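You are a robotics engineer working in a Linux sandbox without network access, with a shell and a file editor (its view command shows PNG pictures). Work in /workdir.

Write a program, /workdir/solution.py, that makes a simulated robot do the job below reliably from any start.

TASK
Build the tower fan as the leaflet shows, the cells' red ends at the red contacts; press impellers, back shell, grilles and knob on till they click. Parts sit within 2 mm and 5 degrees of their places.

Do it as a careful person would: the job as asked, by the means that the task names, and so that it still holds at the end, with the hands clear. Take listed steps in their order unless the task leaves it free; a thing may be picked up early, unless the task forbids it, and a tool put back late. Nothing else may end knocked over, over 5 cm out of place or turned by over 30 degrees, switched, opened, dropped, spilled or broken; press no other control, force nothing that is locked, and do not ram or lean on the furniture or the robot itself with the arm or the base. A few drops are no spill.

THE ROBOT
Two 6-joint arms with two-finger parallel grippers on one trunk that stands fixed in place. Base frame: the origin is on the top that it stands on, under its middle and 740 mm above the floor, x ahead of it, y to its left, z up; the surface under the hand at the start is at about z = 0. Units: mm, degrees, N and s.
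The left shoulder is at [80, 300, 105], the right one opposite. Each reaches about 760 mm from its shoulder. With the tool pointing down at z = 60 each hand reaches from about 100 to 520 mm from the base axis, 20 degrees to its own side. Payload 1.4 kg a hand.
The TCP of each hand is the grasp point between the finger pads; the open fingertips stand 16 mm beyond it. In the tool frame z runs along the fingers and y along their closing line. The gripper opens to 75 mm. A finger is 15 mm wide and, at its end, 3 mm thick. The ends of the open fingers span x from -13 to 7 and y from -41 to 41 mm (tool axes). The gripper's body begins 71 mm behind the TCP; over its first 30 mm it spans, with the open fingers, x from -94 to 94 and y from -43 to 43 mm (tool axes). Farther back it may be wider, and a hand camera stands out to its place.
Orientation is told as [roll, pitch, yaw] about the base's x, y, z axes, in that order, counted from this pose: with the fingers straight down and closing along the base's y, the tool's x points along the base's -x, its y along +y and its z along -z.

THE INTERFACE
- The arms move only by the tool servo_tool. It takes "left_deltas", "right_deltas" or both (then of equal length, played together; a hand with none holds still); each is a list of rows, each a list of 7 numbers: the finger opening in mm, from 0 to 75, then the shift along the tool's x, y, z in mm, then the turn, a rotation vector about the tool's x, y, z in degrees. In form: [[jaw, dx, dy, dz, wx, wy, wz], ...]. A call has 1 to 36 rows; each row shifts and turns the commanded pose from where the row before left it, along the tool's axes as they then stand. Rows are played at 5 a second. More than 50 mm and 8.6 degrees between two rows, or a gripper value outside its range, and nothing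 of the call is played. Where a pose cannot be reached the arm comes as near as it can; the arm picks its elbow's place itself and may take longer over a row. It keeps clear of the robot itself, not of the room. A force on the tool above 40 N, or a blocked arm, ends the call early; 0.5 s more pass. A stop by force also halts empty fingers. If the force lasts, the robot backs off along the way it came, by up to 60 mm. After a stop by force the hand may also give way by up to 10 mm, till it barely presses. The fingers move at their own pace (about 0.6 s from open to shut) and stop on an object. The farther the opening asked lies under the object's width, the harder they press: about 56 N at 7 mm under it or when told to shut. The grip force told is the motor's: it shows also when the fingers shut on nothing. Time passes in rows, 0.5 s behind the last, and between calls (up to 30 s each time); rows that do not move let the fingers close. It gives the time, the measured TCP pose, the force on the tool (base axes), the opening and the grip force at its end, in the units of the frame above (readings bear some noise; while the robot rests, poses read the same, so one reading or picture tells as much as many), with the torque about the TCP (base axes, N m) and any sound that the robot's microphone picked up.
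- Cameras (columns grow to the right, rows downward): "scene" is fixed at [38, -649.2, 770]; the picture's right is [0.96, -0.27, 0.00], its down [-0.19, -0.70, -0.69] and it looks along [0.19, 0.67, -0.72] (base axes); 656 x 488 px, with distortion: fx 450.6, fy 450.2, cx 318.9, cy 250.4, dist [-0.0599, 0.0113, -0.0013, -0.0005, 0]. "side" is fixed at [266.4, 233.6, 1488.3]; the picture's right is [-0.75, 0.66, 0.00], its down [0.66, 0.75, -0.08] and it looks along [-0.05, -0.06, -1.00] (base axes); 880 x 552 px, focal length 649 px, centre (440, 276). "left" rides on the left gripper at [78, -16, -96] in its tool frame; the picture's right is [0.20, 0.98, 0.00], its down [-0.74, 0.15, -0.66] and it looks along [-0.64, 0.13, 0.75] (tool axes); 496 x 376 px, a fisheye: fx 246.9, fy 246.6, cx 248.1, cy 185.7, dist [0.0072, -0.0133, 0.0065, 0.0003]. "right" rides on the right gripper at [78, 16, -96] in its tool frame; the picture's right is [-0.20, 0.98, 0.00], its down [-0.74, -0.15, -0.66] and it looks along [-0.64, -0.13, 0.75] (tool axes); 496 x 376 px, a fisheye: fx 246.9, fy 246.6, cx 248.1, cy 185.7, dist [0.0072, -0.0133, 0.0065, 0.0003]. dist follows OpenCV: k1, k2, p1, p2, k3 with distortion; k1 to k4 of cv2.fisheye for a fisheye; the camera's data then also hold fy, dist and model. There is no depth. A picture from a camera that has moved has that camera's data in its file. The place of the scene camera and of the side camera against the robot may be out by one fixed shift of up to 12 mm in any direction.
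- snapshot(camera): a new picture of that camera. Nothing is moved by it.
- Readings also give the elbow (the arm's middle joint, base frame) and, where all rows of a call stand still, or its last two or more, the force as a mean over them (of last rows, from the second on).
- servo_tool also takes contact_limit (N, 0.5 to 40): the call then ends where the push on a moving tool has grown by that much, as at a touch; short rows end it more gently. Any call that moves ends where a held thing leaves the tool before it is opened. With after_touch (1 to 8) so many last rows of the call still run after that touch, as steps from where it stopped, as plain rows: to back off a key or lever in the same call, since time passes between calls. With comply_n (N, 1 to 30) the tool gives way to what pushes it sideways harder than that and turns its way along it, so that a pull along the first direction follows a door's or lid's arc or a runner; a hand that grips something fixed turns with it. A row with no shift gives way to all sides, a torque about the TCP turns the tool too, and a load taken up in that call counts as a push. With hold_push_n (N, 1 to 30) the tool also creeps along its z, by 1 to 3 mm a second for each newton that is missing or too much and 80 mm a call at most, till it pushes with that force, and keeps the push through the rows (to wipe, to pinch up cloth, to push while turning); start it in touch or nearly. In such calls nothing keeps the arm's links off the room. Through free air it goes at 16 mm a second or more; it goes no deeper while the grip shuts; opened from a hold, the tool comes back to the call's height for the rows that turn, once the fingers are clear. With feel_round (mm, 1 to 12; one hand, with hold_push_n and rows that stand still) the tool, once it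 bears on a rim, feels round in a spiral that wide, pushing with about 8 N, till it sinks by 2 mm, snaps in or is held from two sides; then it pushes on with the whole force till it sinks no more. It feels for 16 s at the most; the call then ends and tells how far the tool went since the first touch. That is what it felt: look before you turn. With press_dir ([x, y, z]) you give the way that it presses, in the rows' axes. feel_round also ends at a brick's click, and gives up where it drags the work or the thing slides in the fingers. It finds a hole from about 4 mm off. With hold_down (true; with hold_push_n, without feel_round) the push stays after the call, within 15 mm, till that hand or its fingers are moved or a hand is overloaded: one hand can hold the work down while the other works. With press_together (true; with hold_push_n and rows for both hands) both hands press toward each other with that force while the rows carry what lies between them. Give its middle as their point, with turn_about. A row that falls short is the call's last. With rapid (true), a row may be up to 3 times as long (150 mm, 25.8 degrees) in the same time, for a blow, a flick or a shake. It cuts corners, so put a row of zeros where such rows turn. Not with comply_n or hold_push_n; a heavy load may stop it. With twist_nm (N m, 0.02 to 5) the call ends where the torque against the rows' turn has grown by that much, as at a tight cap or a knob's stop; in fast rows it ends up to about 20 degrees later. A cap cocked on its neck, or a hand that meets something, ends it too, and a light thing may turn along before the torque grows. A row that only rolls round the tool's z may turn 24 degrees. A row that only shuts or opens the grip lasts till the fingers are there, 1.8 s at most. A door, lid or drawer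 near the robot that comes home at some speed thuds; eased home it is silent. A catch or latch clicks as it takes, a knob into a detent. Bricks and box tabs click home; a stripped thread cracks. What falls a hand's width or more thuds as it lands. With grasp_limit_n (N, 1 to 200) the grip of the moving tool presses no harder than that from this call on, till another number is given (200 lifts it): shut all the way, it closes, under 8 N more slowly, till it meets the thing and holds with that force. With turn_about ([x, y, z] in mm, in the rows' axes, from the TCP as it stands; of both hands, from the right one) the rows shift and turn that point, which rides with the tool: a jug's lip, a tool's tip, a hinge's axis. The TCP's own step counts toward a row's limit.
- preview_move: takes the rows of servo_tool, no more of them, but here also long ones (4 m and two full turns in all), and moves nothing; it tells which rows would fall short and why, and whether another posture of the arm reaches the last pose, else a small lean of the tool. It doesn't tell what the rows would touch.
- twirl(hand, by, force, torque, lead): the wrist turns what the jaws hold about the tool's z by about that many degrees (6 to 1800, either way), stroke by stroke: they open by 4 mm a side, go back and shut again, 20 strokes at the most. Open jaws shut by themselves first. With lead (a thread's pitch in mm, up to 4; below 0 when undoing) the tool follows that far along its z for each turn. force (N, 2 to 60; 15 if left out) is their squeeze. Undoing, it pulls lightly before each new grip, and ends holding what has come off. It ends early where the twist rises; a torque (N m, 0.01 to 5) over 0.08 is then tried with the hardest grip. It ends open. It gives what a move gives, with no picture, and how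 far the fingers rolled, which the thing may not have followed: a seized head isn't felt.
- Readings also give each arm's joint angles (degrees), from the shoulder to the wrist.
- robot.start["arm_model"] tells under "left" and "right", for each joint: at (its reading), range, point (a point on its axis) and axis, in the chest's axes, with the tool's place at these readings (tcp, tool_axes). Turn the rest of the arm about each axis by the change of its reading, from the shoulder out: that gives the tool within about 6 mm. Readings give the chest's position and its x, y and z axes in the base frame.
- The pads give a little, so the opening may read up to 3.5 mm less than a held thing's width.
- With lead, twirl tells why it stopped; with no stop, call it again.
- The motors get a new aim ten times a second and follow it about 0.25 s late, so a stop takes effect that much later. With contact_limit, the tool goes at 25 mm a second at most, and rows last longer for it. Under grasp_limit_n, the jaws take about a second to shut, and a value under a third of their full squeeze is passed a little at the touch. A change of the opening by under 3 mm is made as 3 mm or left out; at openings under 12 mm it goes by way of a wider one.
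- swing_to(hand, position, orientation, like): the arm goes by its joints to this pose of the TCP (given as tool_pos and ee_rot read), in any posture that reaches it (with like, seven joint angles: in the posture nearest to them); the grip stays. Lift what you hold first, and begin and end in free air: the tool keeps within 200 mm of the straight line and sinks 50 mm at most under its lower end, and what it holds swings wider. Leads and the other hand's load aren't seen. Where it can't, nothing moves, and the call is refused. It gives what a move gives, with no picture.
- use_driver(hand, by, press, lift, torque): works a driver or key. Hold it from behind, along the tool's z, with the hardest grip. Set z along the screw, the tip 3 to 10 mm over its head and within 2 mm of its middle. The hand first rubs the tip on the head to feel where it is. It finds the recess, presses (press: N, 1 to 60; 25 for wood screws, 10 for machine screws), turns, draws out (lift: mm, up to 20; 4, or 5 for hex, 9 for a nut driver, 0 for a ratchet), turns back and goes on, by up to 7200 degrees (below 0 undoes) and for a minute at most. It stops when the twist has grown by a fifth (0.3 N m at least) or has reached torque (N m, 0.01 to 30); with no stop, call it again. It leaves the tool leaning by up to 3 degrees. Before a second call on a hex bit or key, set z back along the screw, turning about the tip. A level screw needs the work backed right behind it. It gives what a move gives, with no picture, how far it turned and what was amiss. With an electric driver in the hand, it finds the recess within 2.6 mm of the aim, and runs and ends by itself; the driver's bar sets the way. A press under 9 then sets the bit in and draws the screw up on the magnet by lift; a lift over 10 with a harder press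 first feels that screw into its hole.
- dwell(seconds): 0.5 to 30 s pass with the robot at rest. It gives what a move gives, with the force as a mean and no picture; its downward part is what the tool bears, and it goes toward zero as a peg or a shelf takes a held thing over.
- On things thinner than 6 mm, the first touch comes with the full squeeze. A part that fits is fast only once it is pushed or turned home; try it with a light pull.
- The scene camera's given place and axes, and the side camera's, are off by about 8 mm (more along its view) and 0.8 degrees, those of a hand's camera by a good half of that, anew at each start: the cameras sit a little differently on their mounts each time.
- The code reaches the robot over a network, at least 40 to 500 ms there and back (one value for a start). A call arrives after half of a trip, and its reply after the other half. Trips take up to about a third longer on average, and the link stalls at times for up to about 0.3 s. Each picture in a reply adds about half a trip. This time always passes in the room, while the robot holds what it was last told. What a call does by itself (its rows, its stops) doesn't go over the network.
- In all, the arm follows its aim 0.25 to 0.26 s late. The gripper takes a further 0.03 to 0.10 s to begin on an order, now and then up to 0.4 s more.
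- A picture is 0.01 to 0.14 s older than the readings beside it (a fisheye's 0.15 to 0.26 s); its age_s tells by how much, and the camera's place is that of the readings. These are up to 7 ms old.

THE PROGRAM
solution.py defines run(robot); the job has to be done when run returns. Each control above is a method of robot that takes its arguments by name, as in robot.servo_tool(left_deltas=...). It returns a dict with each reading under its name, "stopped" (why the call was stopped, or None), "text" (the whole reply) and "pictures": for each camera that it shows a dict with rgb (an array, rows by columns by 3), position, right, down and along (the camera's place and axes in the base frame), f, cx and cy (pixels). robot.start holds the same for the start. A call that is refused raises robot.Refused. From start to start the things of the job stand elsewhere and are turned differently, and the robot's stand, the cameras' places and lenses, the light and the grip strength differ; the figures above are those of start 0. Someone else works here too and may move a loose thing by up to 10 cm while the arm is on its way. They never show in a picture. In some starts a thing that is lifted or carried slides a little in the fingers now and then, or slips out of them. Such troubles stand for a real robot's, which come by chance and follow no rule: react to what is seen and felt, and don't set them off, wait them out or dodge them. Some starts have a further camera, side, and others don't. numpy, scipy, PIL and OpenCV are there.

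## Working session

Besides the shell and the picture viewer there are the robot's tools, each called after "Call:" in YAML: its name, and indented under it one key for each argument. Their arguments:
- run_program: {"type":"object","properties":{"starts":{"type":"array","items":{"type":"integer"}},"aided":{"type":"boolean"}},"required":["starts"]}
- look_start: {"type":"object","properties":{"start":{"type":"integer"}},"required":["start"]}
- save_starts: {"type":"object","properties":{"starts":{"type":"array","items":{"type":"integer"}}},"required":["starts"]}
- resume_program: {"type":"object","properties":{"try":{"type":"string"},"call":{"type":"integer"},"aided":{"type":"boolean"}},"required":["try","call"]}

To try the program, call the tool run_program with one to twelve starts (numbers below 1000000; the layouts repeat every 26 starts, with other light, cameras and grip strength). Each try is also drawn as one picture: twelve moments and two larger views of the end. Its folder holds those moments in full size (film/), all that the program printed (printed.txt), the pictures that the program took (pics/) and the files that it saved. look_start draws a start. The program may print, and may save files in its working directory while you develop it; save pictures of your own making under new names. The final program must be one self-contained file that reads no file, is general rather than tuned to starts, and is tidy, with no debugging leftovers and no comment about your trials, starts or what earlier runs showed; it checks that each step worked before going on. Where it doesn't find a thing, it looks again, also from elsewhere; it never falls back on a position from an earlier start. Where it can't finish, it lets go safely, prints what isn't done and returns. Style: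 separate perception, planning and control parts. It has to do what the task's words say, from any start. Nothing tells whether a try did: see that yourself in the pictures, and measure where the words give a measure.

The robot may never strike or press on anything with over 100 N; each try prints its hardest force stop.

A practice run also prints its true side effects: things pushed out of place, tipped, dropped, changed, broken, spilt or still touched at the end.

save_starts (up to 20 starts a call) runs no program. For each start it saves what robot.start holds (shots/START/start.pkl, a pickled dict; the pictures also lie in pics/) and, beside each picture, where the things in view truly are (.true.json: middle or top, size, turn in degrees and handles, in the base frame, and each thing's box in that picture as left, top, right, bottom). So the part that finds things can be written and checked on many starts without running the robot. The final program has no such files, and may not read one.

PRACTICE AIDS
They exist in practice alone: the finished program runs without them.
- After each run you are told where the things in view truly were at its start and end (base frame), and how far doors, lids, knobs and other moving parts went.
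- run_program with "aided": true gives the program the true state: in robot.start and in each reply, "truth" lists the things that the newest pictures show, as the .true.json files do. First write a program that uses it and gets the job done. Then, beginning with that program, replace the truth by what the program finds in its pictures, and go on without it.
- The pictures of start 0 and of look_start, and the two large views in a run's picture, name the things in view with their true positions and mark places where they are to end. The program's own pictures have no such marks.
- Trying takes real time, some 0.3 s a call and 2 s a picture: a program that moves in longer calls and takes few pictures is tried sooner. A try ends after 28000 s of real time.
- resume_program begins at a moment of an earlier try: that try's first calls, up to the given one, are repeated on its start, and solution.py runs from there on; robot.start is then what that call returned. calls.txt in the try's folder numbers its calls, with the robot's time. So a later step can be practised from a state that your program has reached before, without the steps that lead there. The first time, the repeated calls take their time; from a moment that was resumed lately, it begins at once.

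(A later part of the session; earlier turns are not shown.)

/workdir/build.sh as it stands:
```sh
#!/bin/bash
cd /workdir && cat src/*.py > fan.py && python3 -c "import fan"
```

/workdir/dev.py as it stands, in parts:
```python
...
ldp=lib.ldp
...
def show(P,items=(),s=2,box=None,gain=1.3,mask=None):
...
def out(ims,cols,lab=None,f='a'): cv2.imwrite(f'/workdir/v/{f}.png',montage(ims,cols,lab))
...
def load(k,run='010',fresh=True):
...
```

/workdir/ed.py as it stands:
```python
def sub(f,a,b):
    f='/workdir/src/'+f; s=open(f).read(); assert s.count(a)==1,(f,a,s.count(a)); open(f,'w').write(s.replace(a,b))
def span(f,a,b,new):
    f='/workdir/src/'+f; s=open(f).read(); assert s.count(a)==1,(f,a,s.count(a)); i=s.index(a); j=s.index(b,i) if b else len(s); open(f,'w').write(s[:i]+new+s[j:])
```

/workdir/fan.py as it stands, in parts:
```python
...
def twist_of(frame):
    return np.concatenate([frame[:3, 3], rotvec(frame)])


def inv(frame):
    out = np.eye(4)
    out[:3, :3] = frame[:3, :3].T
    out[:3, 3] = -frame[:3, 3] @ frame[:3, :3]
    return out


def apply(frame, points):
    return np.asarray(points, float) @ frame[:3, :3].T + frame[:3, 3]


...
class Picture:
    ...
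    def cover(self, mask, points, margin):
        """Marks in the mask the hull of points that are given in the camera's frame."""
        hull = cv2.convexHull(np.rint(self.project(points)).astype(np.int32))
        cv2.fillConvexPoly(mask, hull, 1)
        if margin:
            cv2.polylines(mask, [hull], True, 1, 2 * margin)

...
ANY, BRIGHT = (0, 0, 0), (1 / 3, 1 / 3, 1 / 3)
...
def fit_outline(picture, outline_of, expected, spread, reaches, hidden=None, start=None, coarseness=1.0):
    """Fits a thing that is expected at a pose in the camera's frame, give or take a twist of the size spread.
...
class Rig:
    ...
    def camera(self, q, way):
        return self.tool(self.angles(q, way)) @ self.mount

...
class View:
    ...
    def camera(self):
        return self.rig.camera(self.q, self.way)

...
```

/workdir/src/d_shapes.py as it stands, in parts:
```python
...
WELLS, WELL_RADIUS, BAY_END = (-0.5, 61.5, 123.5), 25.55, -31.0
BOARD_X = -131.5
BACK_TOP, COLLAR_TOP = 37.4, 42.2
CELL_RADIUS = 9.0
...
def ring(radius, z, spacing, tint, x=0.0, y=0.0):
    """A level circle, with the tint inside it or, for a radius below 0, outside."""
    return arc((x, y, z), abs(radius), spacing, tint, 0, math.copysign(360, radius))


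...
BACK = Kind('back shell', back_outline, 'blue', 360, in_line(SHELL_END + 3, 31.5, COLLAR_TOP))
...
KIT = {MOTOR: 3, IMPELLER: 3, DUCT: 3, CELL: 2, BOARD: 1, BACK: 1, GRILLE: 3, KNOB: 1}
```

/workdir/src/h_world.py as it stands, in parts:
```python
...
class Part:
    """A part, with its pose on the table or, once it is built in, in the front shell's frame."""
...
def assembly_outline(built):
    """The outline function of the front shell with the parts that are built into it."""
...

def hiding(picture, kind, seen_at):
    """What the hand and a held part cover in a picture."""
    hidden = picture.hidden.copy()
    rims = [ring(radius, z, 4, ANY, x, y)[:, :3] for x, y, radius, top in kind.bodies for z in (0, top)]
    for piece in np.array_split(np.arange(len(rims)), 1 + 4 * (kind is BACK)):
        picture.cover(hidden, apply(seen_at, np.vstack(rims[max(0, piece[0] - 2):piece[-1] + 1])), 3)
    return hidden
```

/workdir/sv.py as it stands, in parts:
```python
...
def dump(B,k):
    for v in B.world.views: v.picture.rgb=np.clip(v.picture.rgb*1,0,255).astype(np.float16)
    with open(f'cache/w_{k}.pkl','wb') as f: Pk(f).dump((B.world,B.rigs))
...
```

```bash
cd /workdir && export OMP_NUM_THREADS=1 && python3 - <<'E'
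from ed import *
span('h_world.py','def hiding(picture','    return hidden\n','''def hiding(picture, kind, seen_at):
    """What the hand and a held part cover in a picture. The back shell leaves a view through its collars."""
    def covered(rings, margin):
        mask = np.zeros_like(picture.hidden)
        picture.cover(mask, apply(seen_at, np.vstack(rings)[:, :3]), margin)
        return mask

    rims = [ring(radius, z, 4, ANY, x, y) for x, y, radius, top in kind.bodies for z in (0, top)]
    hidden = np.max([covered(rims[first:first + 4], 3) for first in range(0, max(1, len(rims) - 2), 2)], 0)
    for x in WELLS if kind is BACK else []:
        hidden &= 1 - np.min([covered([ring(22, z, 2, ANY, x)], 0) for z in (COLLAR_TOP, COLLAR_FOOT)], 0)
    return hidden | picture.hidden
''') if False else None
s=open('src/h_world.py').read(); i=s.index('def hiding(picture')
s=s[:i]+'''def hiding(picture, kind, seen_at):
    """What the hand and a held part cover in a picture. The back shell leaves a view through its collars."""
    def covered(rings, margin):
        mask = np.zeros_like(picture.hidden)
        picture.cover(mask, apply(seen_at, np.vstack(rings)[:, :3]), margin)
        return mask

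    rims = [ring(radius, z, 4, ANY, x, y) for x, y, radius, top in kind.bodies for z in (0, top)]
    hidden = np.max([covered(rims[first:first + 4], 3) for first in range(0, max(1, len(rims) - 2), 2)], 0)
    for x in WELLS if kind is BACK else []:
        hidden &= 1 - np.min([covered([ring(22, z, 2, ANY, x)], 0) for z in (COLLAR_TOP, COLLAR_FOOT)], 0)
    return hidden | picture.hidden


'''
open('src/h_world.py','w').write(s)
sub('d_shapes.py','BACK_TOP, COLLAR_TOP = 37.4, 42.2','COLLAR_FOOT, BACK_TOP, COLLAR_TOP = 33.0, 37.4, 42.2')
E
./build.sh; cat > bk.py <<'E'
from dev import *
KD={k.name:k for k in KIT}; OUT=[]
for k in (16,21,24,22,7,15,1,18,4):
    rigs,V,D=load(k,'018',False); S=D['shell']; B=[Part(KD[n],p) for n,p in D['built']][:12]
    for i,v in enumerate(V):
        if v.load and v.load[0]=='back shell' and v.tag in('line_up','press_home') and (k!=18 or v.n<1070):
            v.picture.rgb=v.picture.rgb.astype(np.float16); OUT.append(dict(k=k,v=v,S=S,B=[(p.kind.name,p.pose) for p in B],last=V[i+1].n-v.n>4 and not any(c['tag']=='trim' for c in D['calls'] if c['n']==v.n+1)))
pickle.dump(OUT,open('cache/bk.pkl','wb'))
E
python3 bk.py; cat > bk2.py <<'E'
from dev import *
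KD={k.name:k for k in KIT}; OUT=ldp('cache/bk.pkl'); ims=[];lab=[]; seen=set()
for o in OUT:
    v=o['v']; v.picture.rgb=v.picture.rgb.astype(np.float32); B=[Part(KD[n],p) for n,p in o['B']]
    hs=inv(v.rig.mount)@v.load[2]; hid=hiding(v.picture,BACK,hs); ol=assembly_outline(B)
    f=fit_outline(v.picture,ol,inv(v.camera)@o['S'],(2,2,1,.4,.4,.5),(8,6,4,3,2,2),hid)
    if o['last'] or v.tag!='line_up': print(o['k'],v.n,v.tag[:5],f.matched,'%.2f'%f.support,'asm',twist_of(inv(o['S'])@v.camera@f.seen_at).round(1),'held',twist_of(inv(f.seen_at)@hs).round(1))
    if (o['k'],v.tag) not in seen and o['k'] in(21,7,4):
        seen.add((o['k'],v.tag)); ims.append(show(v.picture,[(f.seen_at,ol),(hs,back_outline,(0,255,0))],2.4,(130,40,360,330),gain=2,mask=hid)); lab.append(f"{o['k']} {v.n}")
out(ims,3,lab)
E
python3 bk2.py
```

```text
16 819 line_ 125 0.60 asm [-0.3  1.4  0.4  0.1 -0.2 -0.1] held [ 1.8  0.6 18.1  0.  -0.2  0. ]
16 833 press 177 0.74 asm [ 0.1  0.4  0.3 -0.  -0.3 -0.3] held [ 0.2  0.3  4.  -0.1  0.4 -0.1]
16 843 line_ 123 0.61 asm [-0.1  0.5 -0.1 -0.1 -0.1 -0.1] held [ 1.9  1.1 19.   0.2  0.3  0.1]
16 852 press 137 0.82 asm [ 2.1  0.6 -0.4 -0.1 -0.2 -0.4] held [-0.4 -0.1  1.2 -0.1  0.   0.2]
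21 829 line_ 93 0.46 asm [ 2.3 -0.2  0.5  0.  -0.1 -0.2] held [-0.9  0.5 18.   0.3 -0.2  0.2]
21 846 line_ 94 0.47 asm [ 1.6 -0.5  0.3 -0.1  0.1 -0.1] held [ 0.3  0.6 18.2  0.7 -0.9  0.2]
21 862 line_ 98 0.51 asm [ 1.7 -0.1  0.4  0.1 -0.   0.1] held [-1.3  0.8 17.1  0.6  0.3 -0.3]
21 874 line_ 98 0.49 asm [ 1.5 -0.2  0.2 -0.1 -0.   0.2] held [-0.5  2.2 19.1  0.8 -0.3 -0.2]
21 883 press 131 0.85 asm [ 3.  -1.1  0.  -0.  -0.4 -0.1] held [-0.5  0.5  1.3 -0.  -0.1 -0.2]
24 812 line_ 110 0.57 asm [-0.5 -0.8 -0.3 -0.1 -0.  -0.1] held [-0.7  1.5 18.1  0.  -0.1  0.1]
24 821 press 128 0.91 asm [ 0.2 -0.5 -1.  -0.  -0.2  0.1] held [ 0.2 -0.   1.  -0.5 -0.3 -0.2]
22 630 line_ 137 0.70 asm [-0.2  0.2 -0.3 -0.1 -0.2  0. ] held [-0.4  0.3 17.9  0.4  0.2 -0.3]
22 640 press 137 0.92 asm [ 1.3 -0.1 -0.1 -0.1 -0.2 -0.1] held [ 0.1 -0.   0.7 -0.2 -0.4  0. ]
7 722 line_ 175 0.70 asm [ 2.6 -0.6  0.6 -0.2 -0.3  0.2] held [ 0.   1.7 15.4  0.2  0.1 -0.5]
7 733 line_ 176 0.70 asm [ 2.3  0.3  0.2 -0.1 -0.2 -0.1] held [ 0.4  1.1 17.  -0.1  0.5 -0.1]
7 746 press 195 0.92 asm [ 2.6  0.3 -0.3 -0.1 -0.1 -0.4] held [ 2.2  0.2  1.1  0.  -0.2 -0. ]
7 754 line_ 157 0.64 asm [ 2.7  0.5  0.1  0.1 -0.1 -0.2] held [-1.8  0.7 17.4 -0.2  0.7  0. ]
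7 766 line_ 159 0.64 asm [ 2.9  0.9  0.1  0.  -0.2 -0.1] held [-1.1  1.3 16.9  0.3  0.1 -0.1]
7 776 line_ 151 0.60 asm [ 2.2 -0.3  0.5 -0.2 -0.2  0.4] held [-0.8  1.8 20.2  0.   0.4 -0.4]
7 789 line_ 164 0.66 asm [ 2.8 -0.1  0.3 -0.2 -0.1  0.2] held [ 1.2  3.  18.2  0.7 -0.7 -0.4]
7 804 press 210 0.90 asm [ 1.1  0.1 -0.5  0.  -0.4  0. ] held [ 4.4  1.6  3.  -0.1 -0.3 -0. ]
7 810 line_ 165 0.65 asm [ 1.6 -0.4  0.2 -0.1 -0.3  0.3] held [-0.6  0.8 16.6 -0.5  0.8 -0.3]
7 821 line_ 165 0.65 asm [ 2.7 -0.4  0.4 -0.1 -0.3  0.5] held [ 0.8  1.9 19.1  0.4 -0.6 -0.6]
7 840 line_ 165 0.66 asm [ 1.1 -0.5 -0.  -0.3 -0.3  0.6] held [-0.4  3.1 19.6  0.7  1.  -0.8]
7 851 press 154 0.94 asm [ 1.5  1.2 -0.4 -0.  -0.2 -0.4] held [ 0.1  0.1  1.8 -0.3 -0.2  0.1]
15 624 line_ 131 0.60 asm [-1.4 -0.2  0.5  0.  -0.3 -0.1] held [ 0.8  0.8 13.9  0.2 -0.4  0.1]
15 635 line_ 126 0.63 asm [-1.3 -0.3 -0.1 -0.2 -0.3  0. ] held [ 2.4  0.2 16.8  0.   0.5 -0.1]
15 648 line_ 126 0.64 asm [-2.2  0.2 -0.3  0.  -0.2 -0.1] held [ 1.2  0.5 19.   0.   0.6  0.1]
15 658 press 137 0.86 asm [ 1.3 -0.5  0.  -0.  -0.1 -0.3] held [-1.1 -0.3  1.2 -0.4  0.   0.3]
1 715 line_ 192 0.75 asm [ 0.1  1.   0.3  0.2 -0.1 -0.1] held [-0.8  1.9 18.7  1.2 -0.4  0.3]
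1 727 press 165 0.96 asm [-1.2  0.5 -0.8  0.1  0.1  0.2] held [ 0.1  0.3  1.3 -0.3  0.2  0.1]
18 1043 line_ 119 0.61 asm [ 0.6  1.6  0.6 -0.  -0.3 -0. ] held [ 0.8 -0.5 19.8  0.8  0.9  0.1]
18 1056 line_ 135 0.70 asm [-0.2  1.3  0.4  0.  -0.2  0.3] held [ 2.  -1.  17.1  0.1  0.2 -0.4]
4 688 line_ 107 0.52 asm [-2.8 -0.6 -0.6 -0.2 -0.2 -0.5] held [ 0.5  0.4 16.7 -0.   0.1  0.4]
4 698 press 124 0.86 asm [-1.4 -0.9 -0.3  0.1 -0.2  0.1] held [ 0.5  0.   1.  -0.4 -0.1 -0.1]
```

View /workdir/v/a.png

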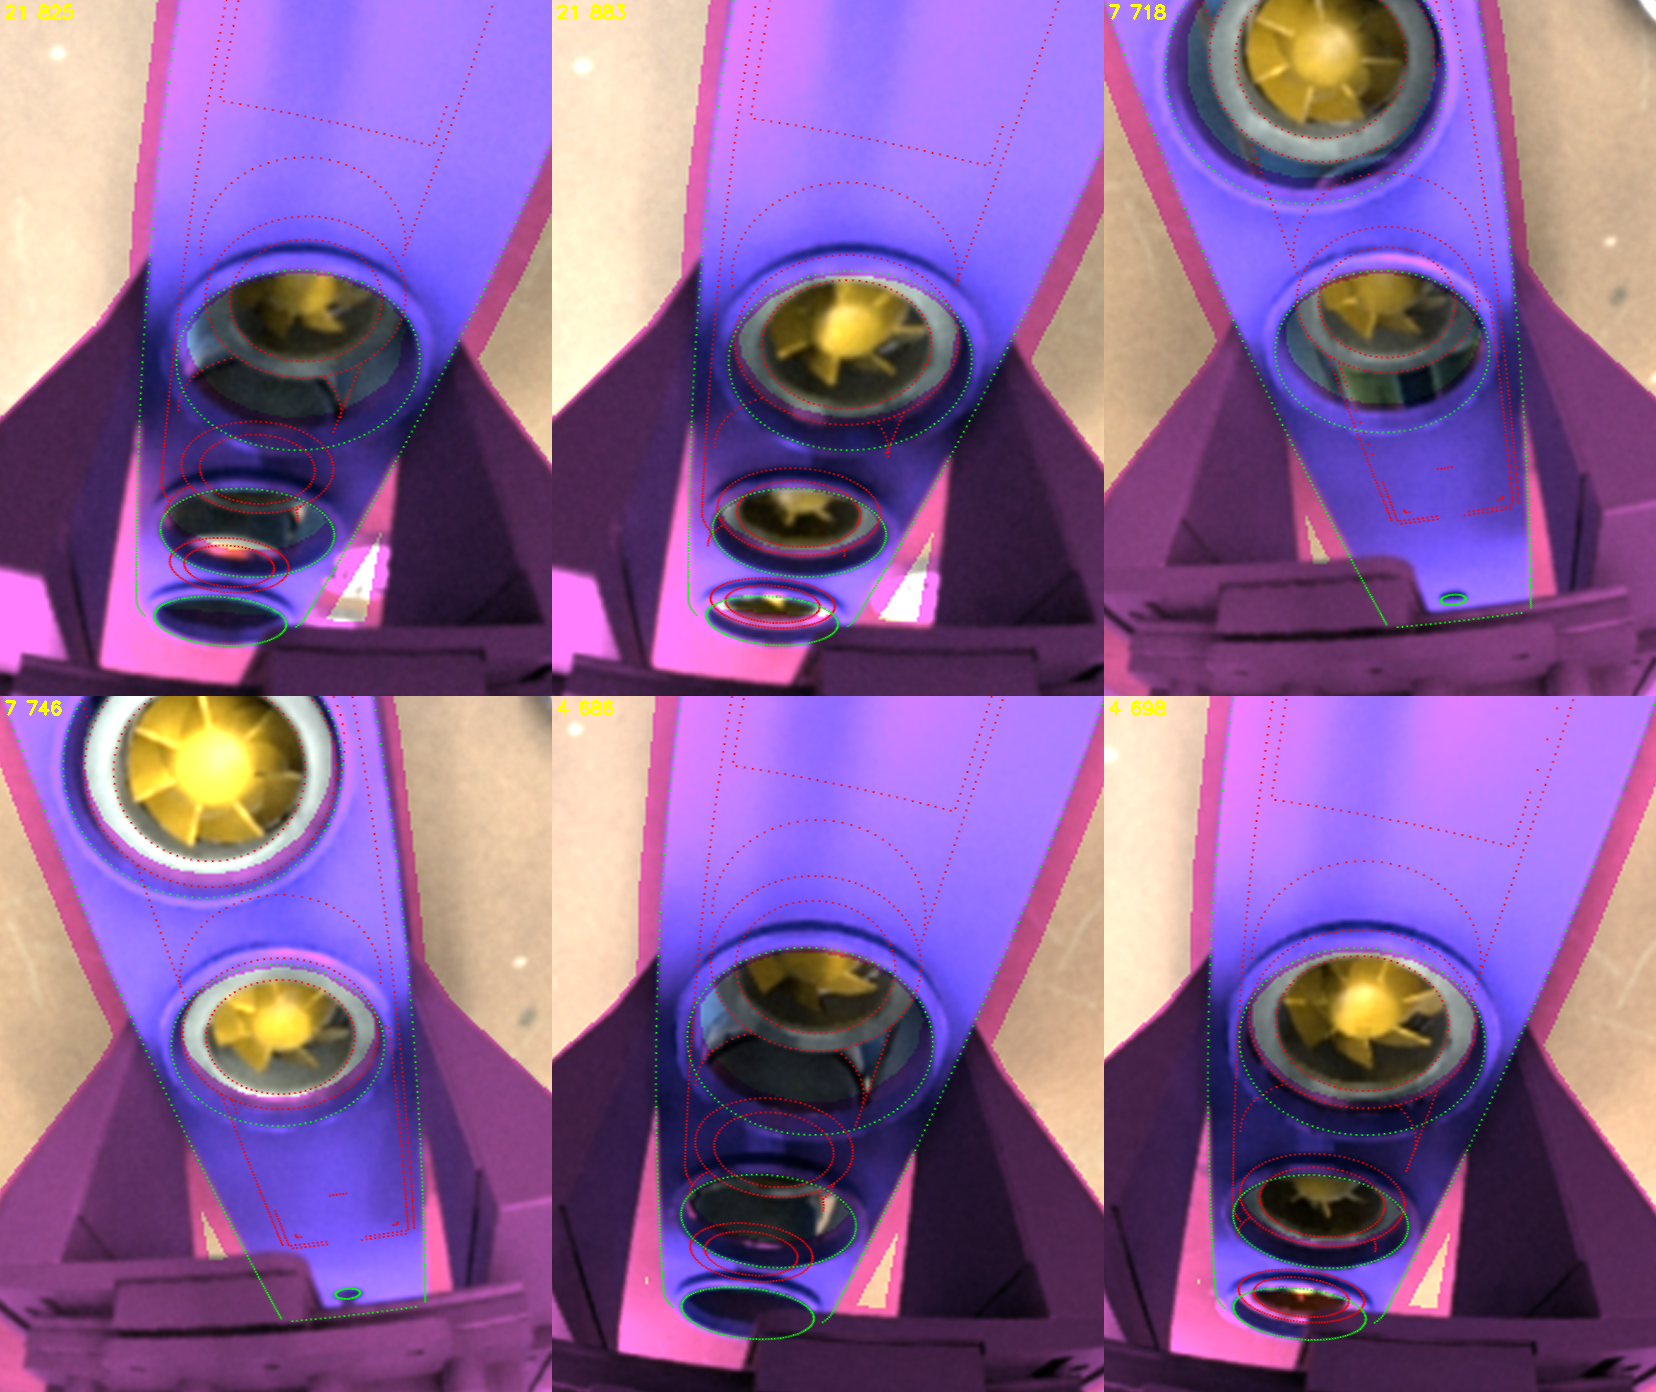

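```bash
cd /workdir && wc -l src/*.py ex.py && cat build.sh sol_dev.py
```

```text
    95 src/a_head.py
    75 src/b_kin.py
   119 src/c_pic.py
   193 src/d_shapes.py
   109 src/e_fit.py
   104 src/f_rig.py
   147 src/g_find.py
   282 src/h_world.py
   193 src/k_plan.py
   215 src/l_grasp.py
   200 src/m_arm.py
   385 src/n_job.py
   113 ex.py
  2230 total
#!/bin/bash
cd /workdir && cat src/*.py > fan.py && python3 -c "import fan"
import sys
sys.path.insert(0,"/workdir")
from ex import dev_run as run
```

```bash
cd /workdir && cat src/m_arm.py
```

```text
# ================================================================ control: one arm

STIFFNESS = np.array([80, 80, 80, 10, 10, 10]) * RAD    # N m for a degree
SHOULDER_ALONE = np.eye(6)[1]


class Arm:
    """Moves one arm by its joints, allowing for their offsets, play and friction."""

    def __init__(self, robot, hand):
        self.robot, self.hand, self.side = robot, hand, SIDES[hand]
        self.reply = robot.start
        self.aim = read_tool(robot.start, hand)
        self.q = read_joints(robot.start, hand)
        self.rig = Rig(self.side, self.q)
        self.way = np.zeros(6)
        self.bias, self.drag = np.array([0, -0.1, -0.12, -0.05, 0, 0]), np.array([0.36, 0.78, 0.93, 0.74, 0.7, 0.6])
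        self.jaw = 75.0
        self.load = None
        self.clicked = False

    @property
    def angles(self):
        return self.rig.angles(self.q, self.way)

    @property
    def tool(self):
        return self.rig.tool(self.angles)

    @property
    def width(self):
        return self.reply[self.hand + '_grip_width']

    def friction(self, q):
        """How far each joint trails its aim. The shoulder does so the more, the farther it leans out."""
        return self.drag + SHOULDER_ALONE * 0.82 * max(-0.3, math.sin(q[1] * RAD))

    def snapshot(self):
        picture = Picture(self.robot.snapshot(camera=self.hand)['pictures'][self.hand], self.width)
        return View(picture, self.rig, self.q, self.way)

    def look(self):
        view = self.snapshot()
        hide_hand(view.picture, self.rig.mount)
        return view

    def rows_to(self, aims):
        """A row for each aim, which are joint readings, and more rows where one would be too long."""
        rows, tool, last = [], self.aim, inverse(self.side, self.aim)
        for aim in aims:
            step = twist_of(inv(tool) @ forward(self.side, aim))
            count = 1 + int(max(norm(step[:3]) / 45, norm(step[3:]) / 8))
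            for part in range(1, count + 1):
                before, tool = tool, forward(self.side, last + (aim - last) * part / count)
                rows.append([self.jaw] + twist_of(inv(before) @ tool).round(5).tolist())
            last = aim
        return rows

    def send(self, aims, jaw=None):
        self.jaw = self.jaw if jaw is None else float(np.clip(jaw, 0, 75))
        rows = self.rows_to(aims)
        for first in range(0, len(rows), 36):
            self.reply = self.robot.servo_tool(**{self.hand + '_deltas': rows[first:first + 36]})
            self.clicked |= any(sound in str(self.reply.get('heard')) for sound in ('snap', 'click'))
            cause = self.reply['stopped'] or next((key for key in self.reply if 'out of reach' in key), None)
            if cause:
                self.aim_here()
                raise Trouble(f'the {self.hand} arm was stopped: {cause}')
        self.aim = forward(self.side, aims[-1])
        self.take_readings(aims)

    def aim_here(self):
        """After a stop it isn't known where the arm is aimed; a swing to where it stands settles that."""
        self.aim = read_tool(self.reply, self.hand)
        with contextlib.suppress(self.robot.Refused):
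            self.reply = self.robot.swing_to(hand=self.hand, position=list(self.reply[self.hand + '_tool_pos']),
                                             orientation=list(self.reply[self.hand + '_ee_rot']),
                                             like=list(self.reply[self.hand + '_joint angles']))
        self.take_readings([])

    def take_readings(self, aims):
        """Reads the joints, and works out from the aims on the way which way each of them last turned."""
        q, turns, before = read_joints(self.reply, self.hand), [], self.q
        for aim in aims:
            band = self.friction(aim) + 0.3
            turns.append(np.clip(before, aim - self.bias - band, aim - self.bias + band) - before)
            before = before + turns[-1]
        for turn in turns + [np.where(abs(before - self.q) > 0.3, 0, q - before)]:
            self.way = np.clip(self.way + np.where(abs(turn) > 0.06, turn, 0) / 0.15, -1, 1)
        self.q = q

    def aims_for(self, path):
        """Aims that lead the links through the angles of a path. Joints that need not turn are left at rest."""
        aims, last, way, lead = [], self.angles, self.way, np.zeros(6)
        for angles in path:
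            turns = abs(angles - last) > 0.12
            way = np.where(turns, np.sign(angles - last), way)
            last, lead = np.where(turns, angles, last), np.where(turns, way * self.friction(angles), lead)
            aims.append(np.where(lead != 0, angles - self.rig.offset + self.rig.play * way + lead, self.q) + self.bias)
        return aims

    def reaches(self, path):
        """Whether the robot would let the arm go all along a path of link angles."""
        aims = self.aims_for(path)[::-math.ceil(len(path) / 36)][::-1]
        tools = [self.aim] + [forward(self.side, aim) for aim in aims]
        rows = [[self.jaw] + twist_of(inv(before) @ tool).round(5).tolist() for before, tool in itertools.pairwise(tools)]
        return not any('fall short' in key for key in self.robot.preview_move(**{self.hand + '_deltas': rows}))

    def follow(self, path, jaw=None, rest=1, free=True, force=0.0):
        """Moves along a path of link angles, and bears down with a force. In free air it learns from where it ends."""
        start, aims = self.angles, [aim + self.bearing_down(force) for aim in self.aims_for(path)]
        self.send(aims + aims[-1:] * rest, jaw)
        if free and rest:
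            run = path[-1] - (path[-3] if len(path) > 2 else start)
            miss = (abs(run) > 0.5) * np.clip(path[-1] - self.angles, -0.5, 0.5)
            self.bias = np.clip(self.bias + 0.12 * miss, -0.6, 0.6)
            self.drag = np.clip(self.drag + 0.05 * miss * np.sign(run), 0.2, 1.3)

    def go_straight(self, tool, step=12, free=True, force=0.0):
        path = straight(self.rig, self.tool, tool, step)
        if len(path) > 2 and not self.reaches(path):
            raise Trouble(f'the robot is in the way of its {self.hand} arm')
        self.follow(path, free=free, force=force)

    def rise(self, height):
        self.go_straight(raised(self.tool, height), 8, False)

    def relax(self):
        self.send([self.q + self.bias])

    def grip(self, jaw):
        self.relax()
        self.send([inverse(self.side, self.aim)], jaw)

    def lower(self, tool, slack):
        """Comes straight down to a pose, and tries again till its height is right within slack."""
        allowance = 0.0
        for _ in range(7):
            self.go_straight(raised(tool, allowance), 5, False)
            miss = (self.tool - tool)[:3, 3]
            if abs(miss[2]) < slack and norm(miss[:2]) < 3.5:
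                return
            allowance = np.clip(allowance - 0.35 * miss[2], -3, 3)
            self.go_straight(raised(tool, 9), 5)
        raise Trouble(f'the {self.hand} hand does not get down to its place')

    def sinking(self):
        """The joints' turns that lower the tool by a millimetre."""
        return np.linalg.solve(jacobian(self.side, self.angles, self.tool[:3, 3]), [0, 0, -1, 0, 0, 0])

    def settle(self, tool):
        """Comes closely to a pose near by. Each joint backs off first, since it can't make a very small step."""
        goal = reach(self.rig, tool, 1.0)
        if goal is None:
            raise Trouble(f'the {self.hand} arm does not reach its place')
        back = 4 * self.sinking()
        back = np.where(abs(back) > 0.1, np.sign(back), np.where(self.way < 0, -1, 1)) * np.maximum(abs(back), 0.9)
        for _ in range(5):
            miss = twist_of(inv(tool) @ self.tool)
            if norm(miss[:2]) < 2.2 and abs(miss[2]) < 2 and norm(miss[3:]) < 1:
                return
            self.follow([goal - back] * 2 + [goal - back / 2, goal])

    def dipped(self, held, depth):
        """The links' angles when the shoulder alone has lowered a frame that is held in the tool by a depth."""
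        slope = jacobian(self.side, self.angles, (self.tool @ held)[:3, 3])[2, 1]
        return self.angles - SHOULDER_ALONE * depth / slope

    def miss(self, held, frame, span):
        """By how much a held frame would miss another if the shoulder lowered it: x, y, and the turn at span mm."""
        at = self.rig.tool(self.dipped(held, (self.tool @ held - frame)[2, 3])) @ held
        return np.array([*(frame - at)[:2, 3], wrap(yaw_of(frame) - yaw_of(at)) * RAD * span])

    def trim(self, held, frame, span, slack):
        """Turns the wrist, in several tries, till a held frame would miss another by less than slack."""
        allowance = np.zeros(6)
        for _ in range(12):
            miss = self.miss(held, frame, span)
            miss[2] *= abs(miss[2]) > 0.7 * slack
            slope = jacobian(self.side, self.angles, (self.tool @ held)[:3, 3])[[0, 1, 5], 3:]
            slope[2] *= RAD * max(span, 1)
            turn = np.linalg.solve(slope, miss)
            turn = np.append(np.zeros(3), turn * (abs(turn) * norm(slope.T) > 0.7 * slack))
            if norm(miss) < slack or not turn.any():
                return
            goal = self.angles + turn
            first, last = self.aims_for([goal - np.sign(turn) * np.where(abs(turn) < 0.5, 0.9, 0.2), goal])
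            self.send([first] * 2 + [last + allowance * (turn != 0)] * 2)
            allowance += 0.25 * (turn != 0) * (goal - self.angles)

    def bearing_down(self, force):
        """How far beyond the joints their aims must lie for the hand, or what it holds, to press down with a force."""
        at = (self.tool @ self.load.held if self.load else self.tool)[:3, 3]
        return -force * jacobian(self.side, self.angles, at)[2] / RAD / 1000 / STIFFNESS

    def press(self, force):
        lead = np.sign(self.sinking()) * (abs(self.sinking()) > 0.02) * self.friction(self.q) / 2
        self.send([self.q + self.bias + lead + self.bearing_down(force)] * 3)
```

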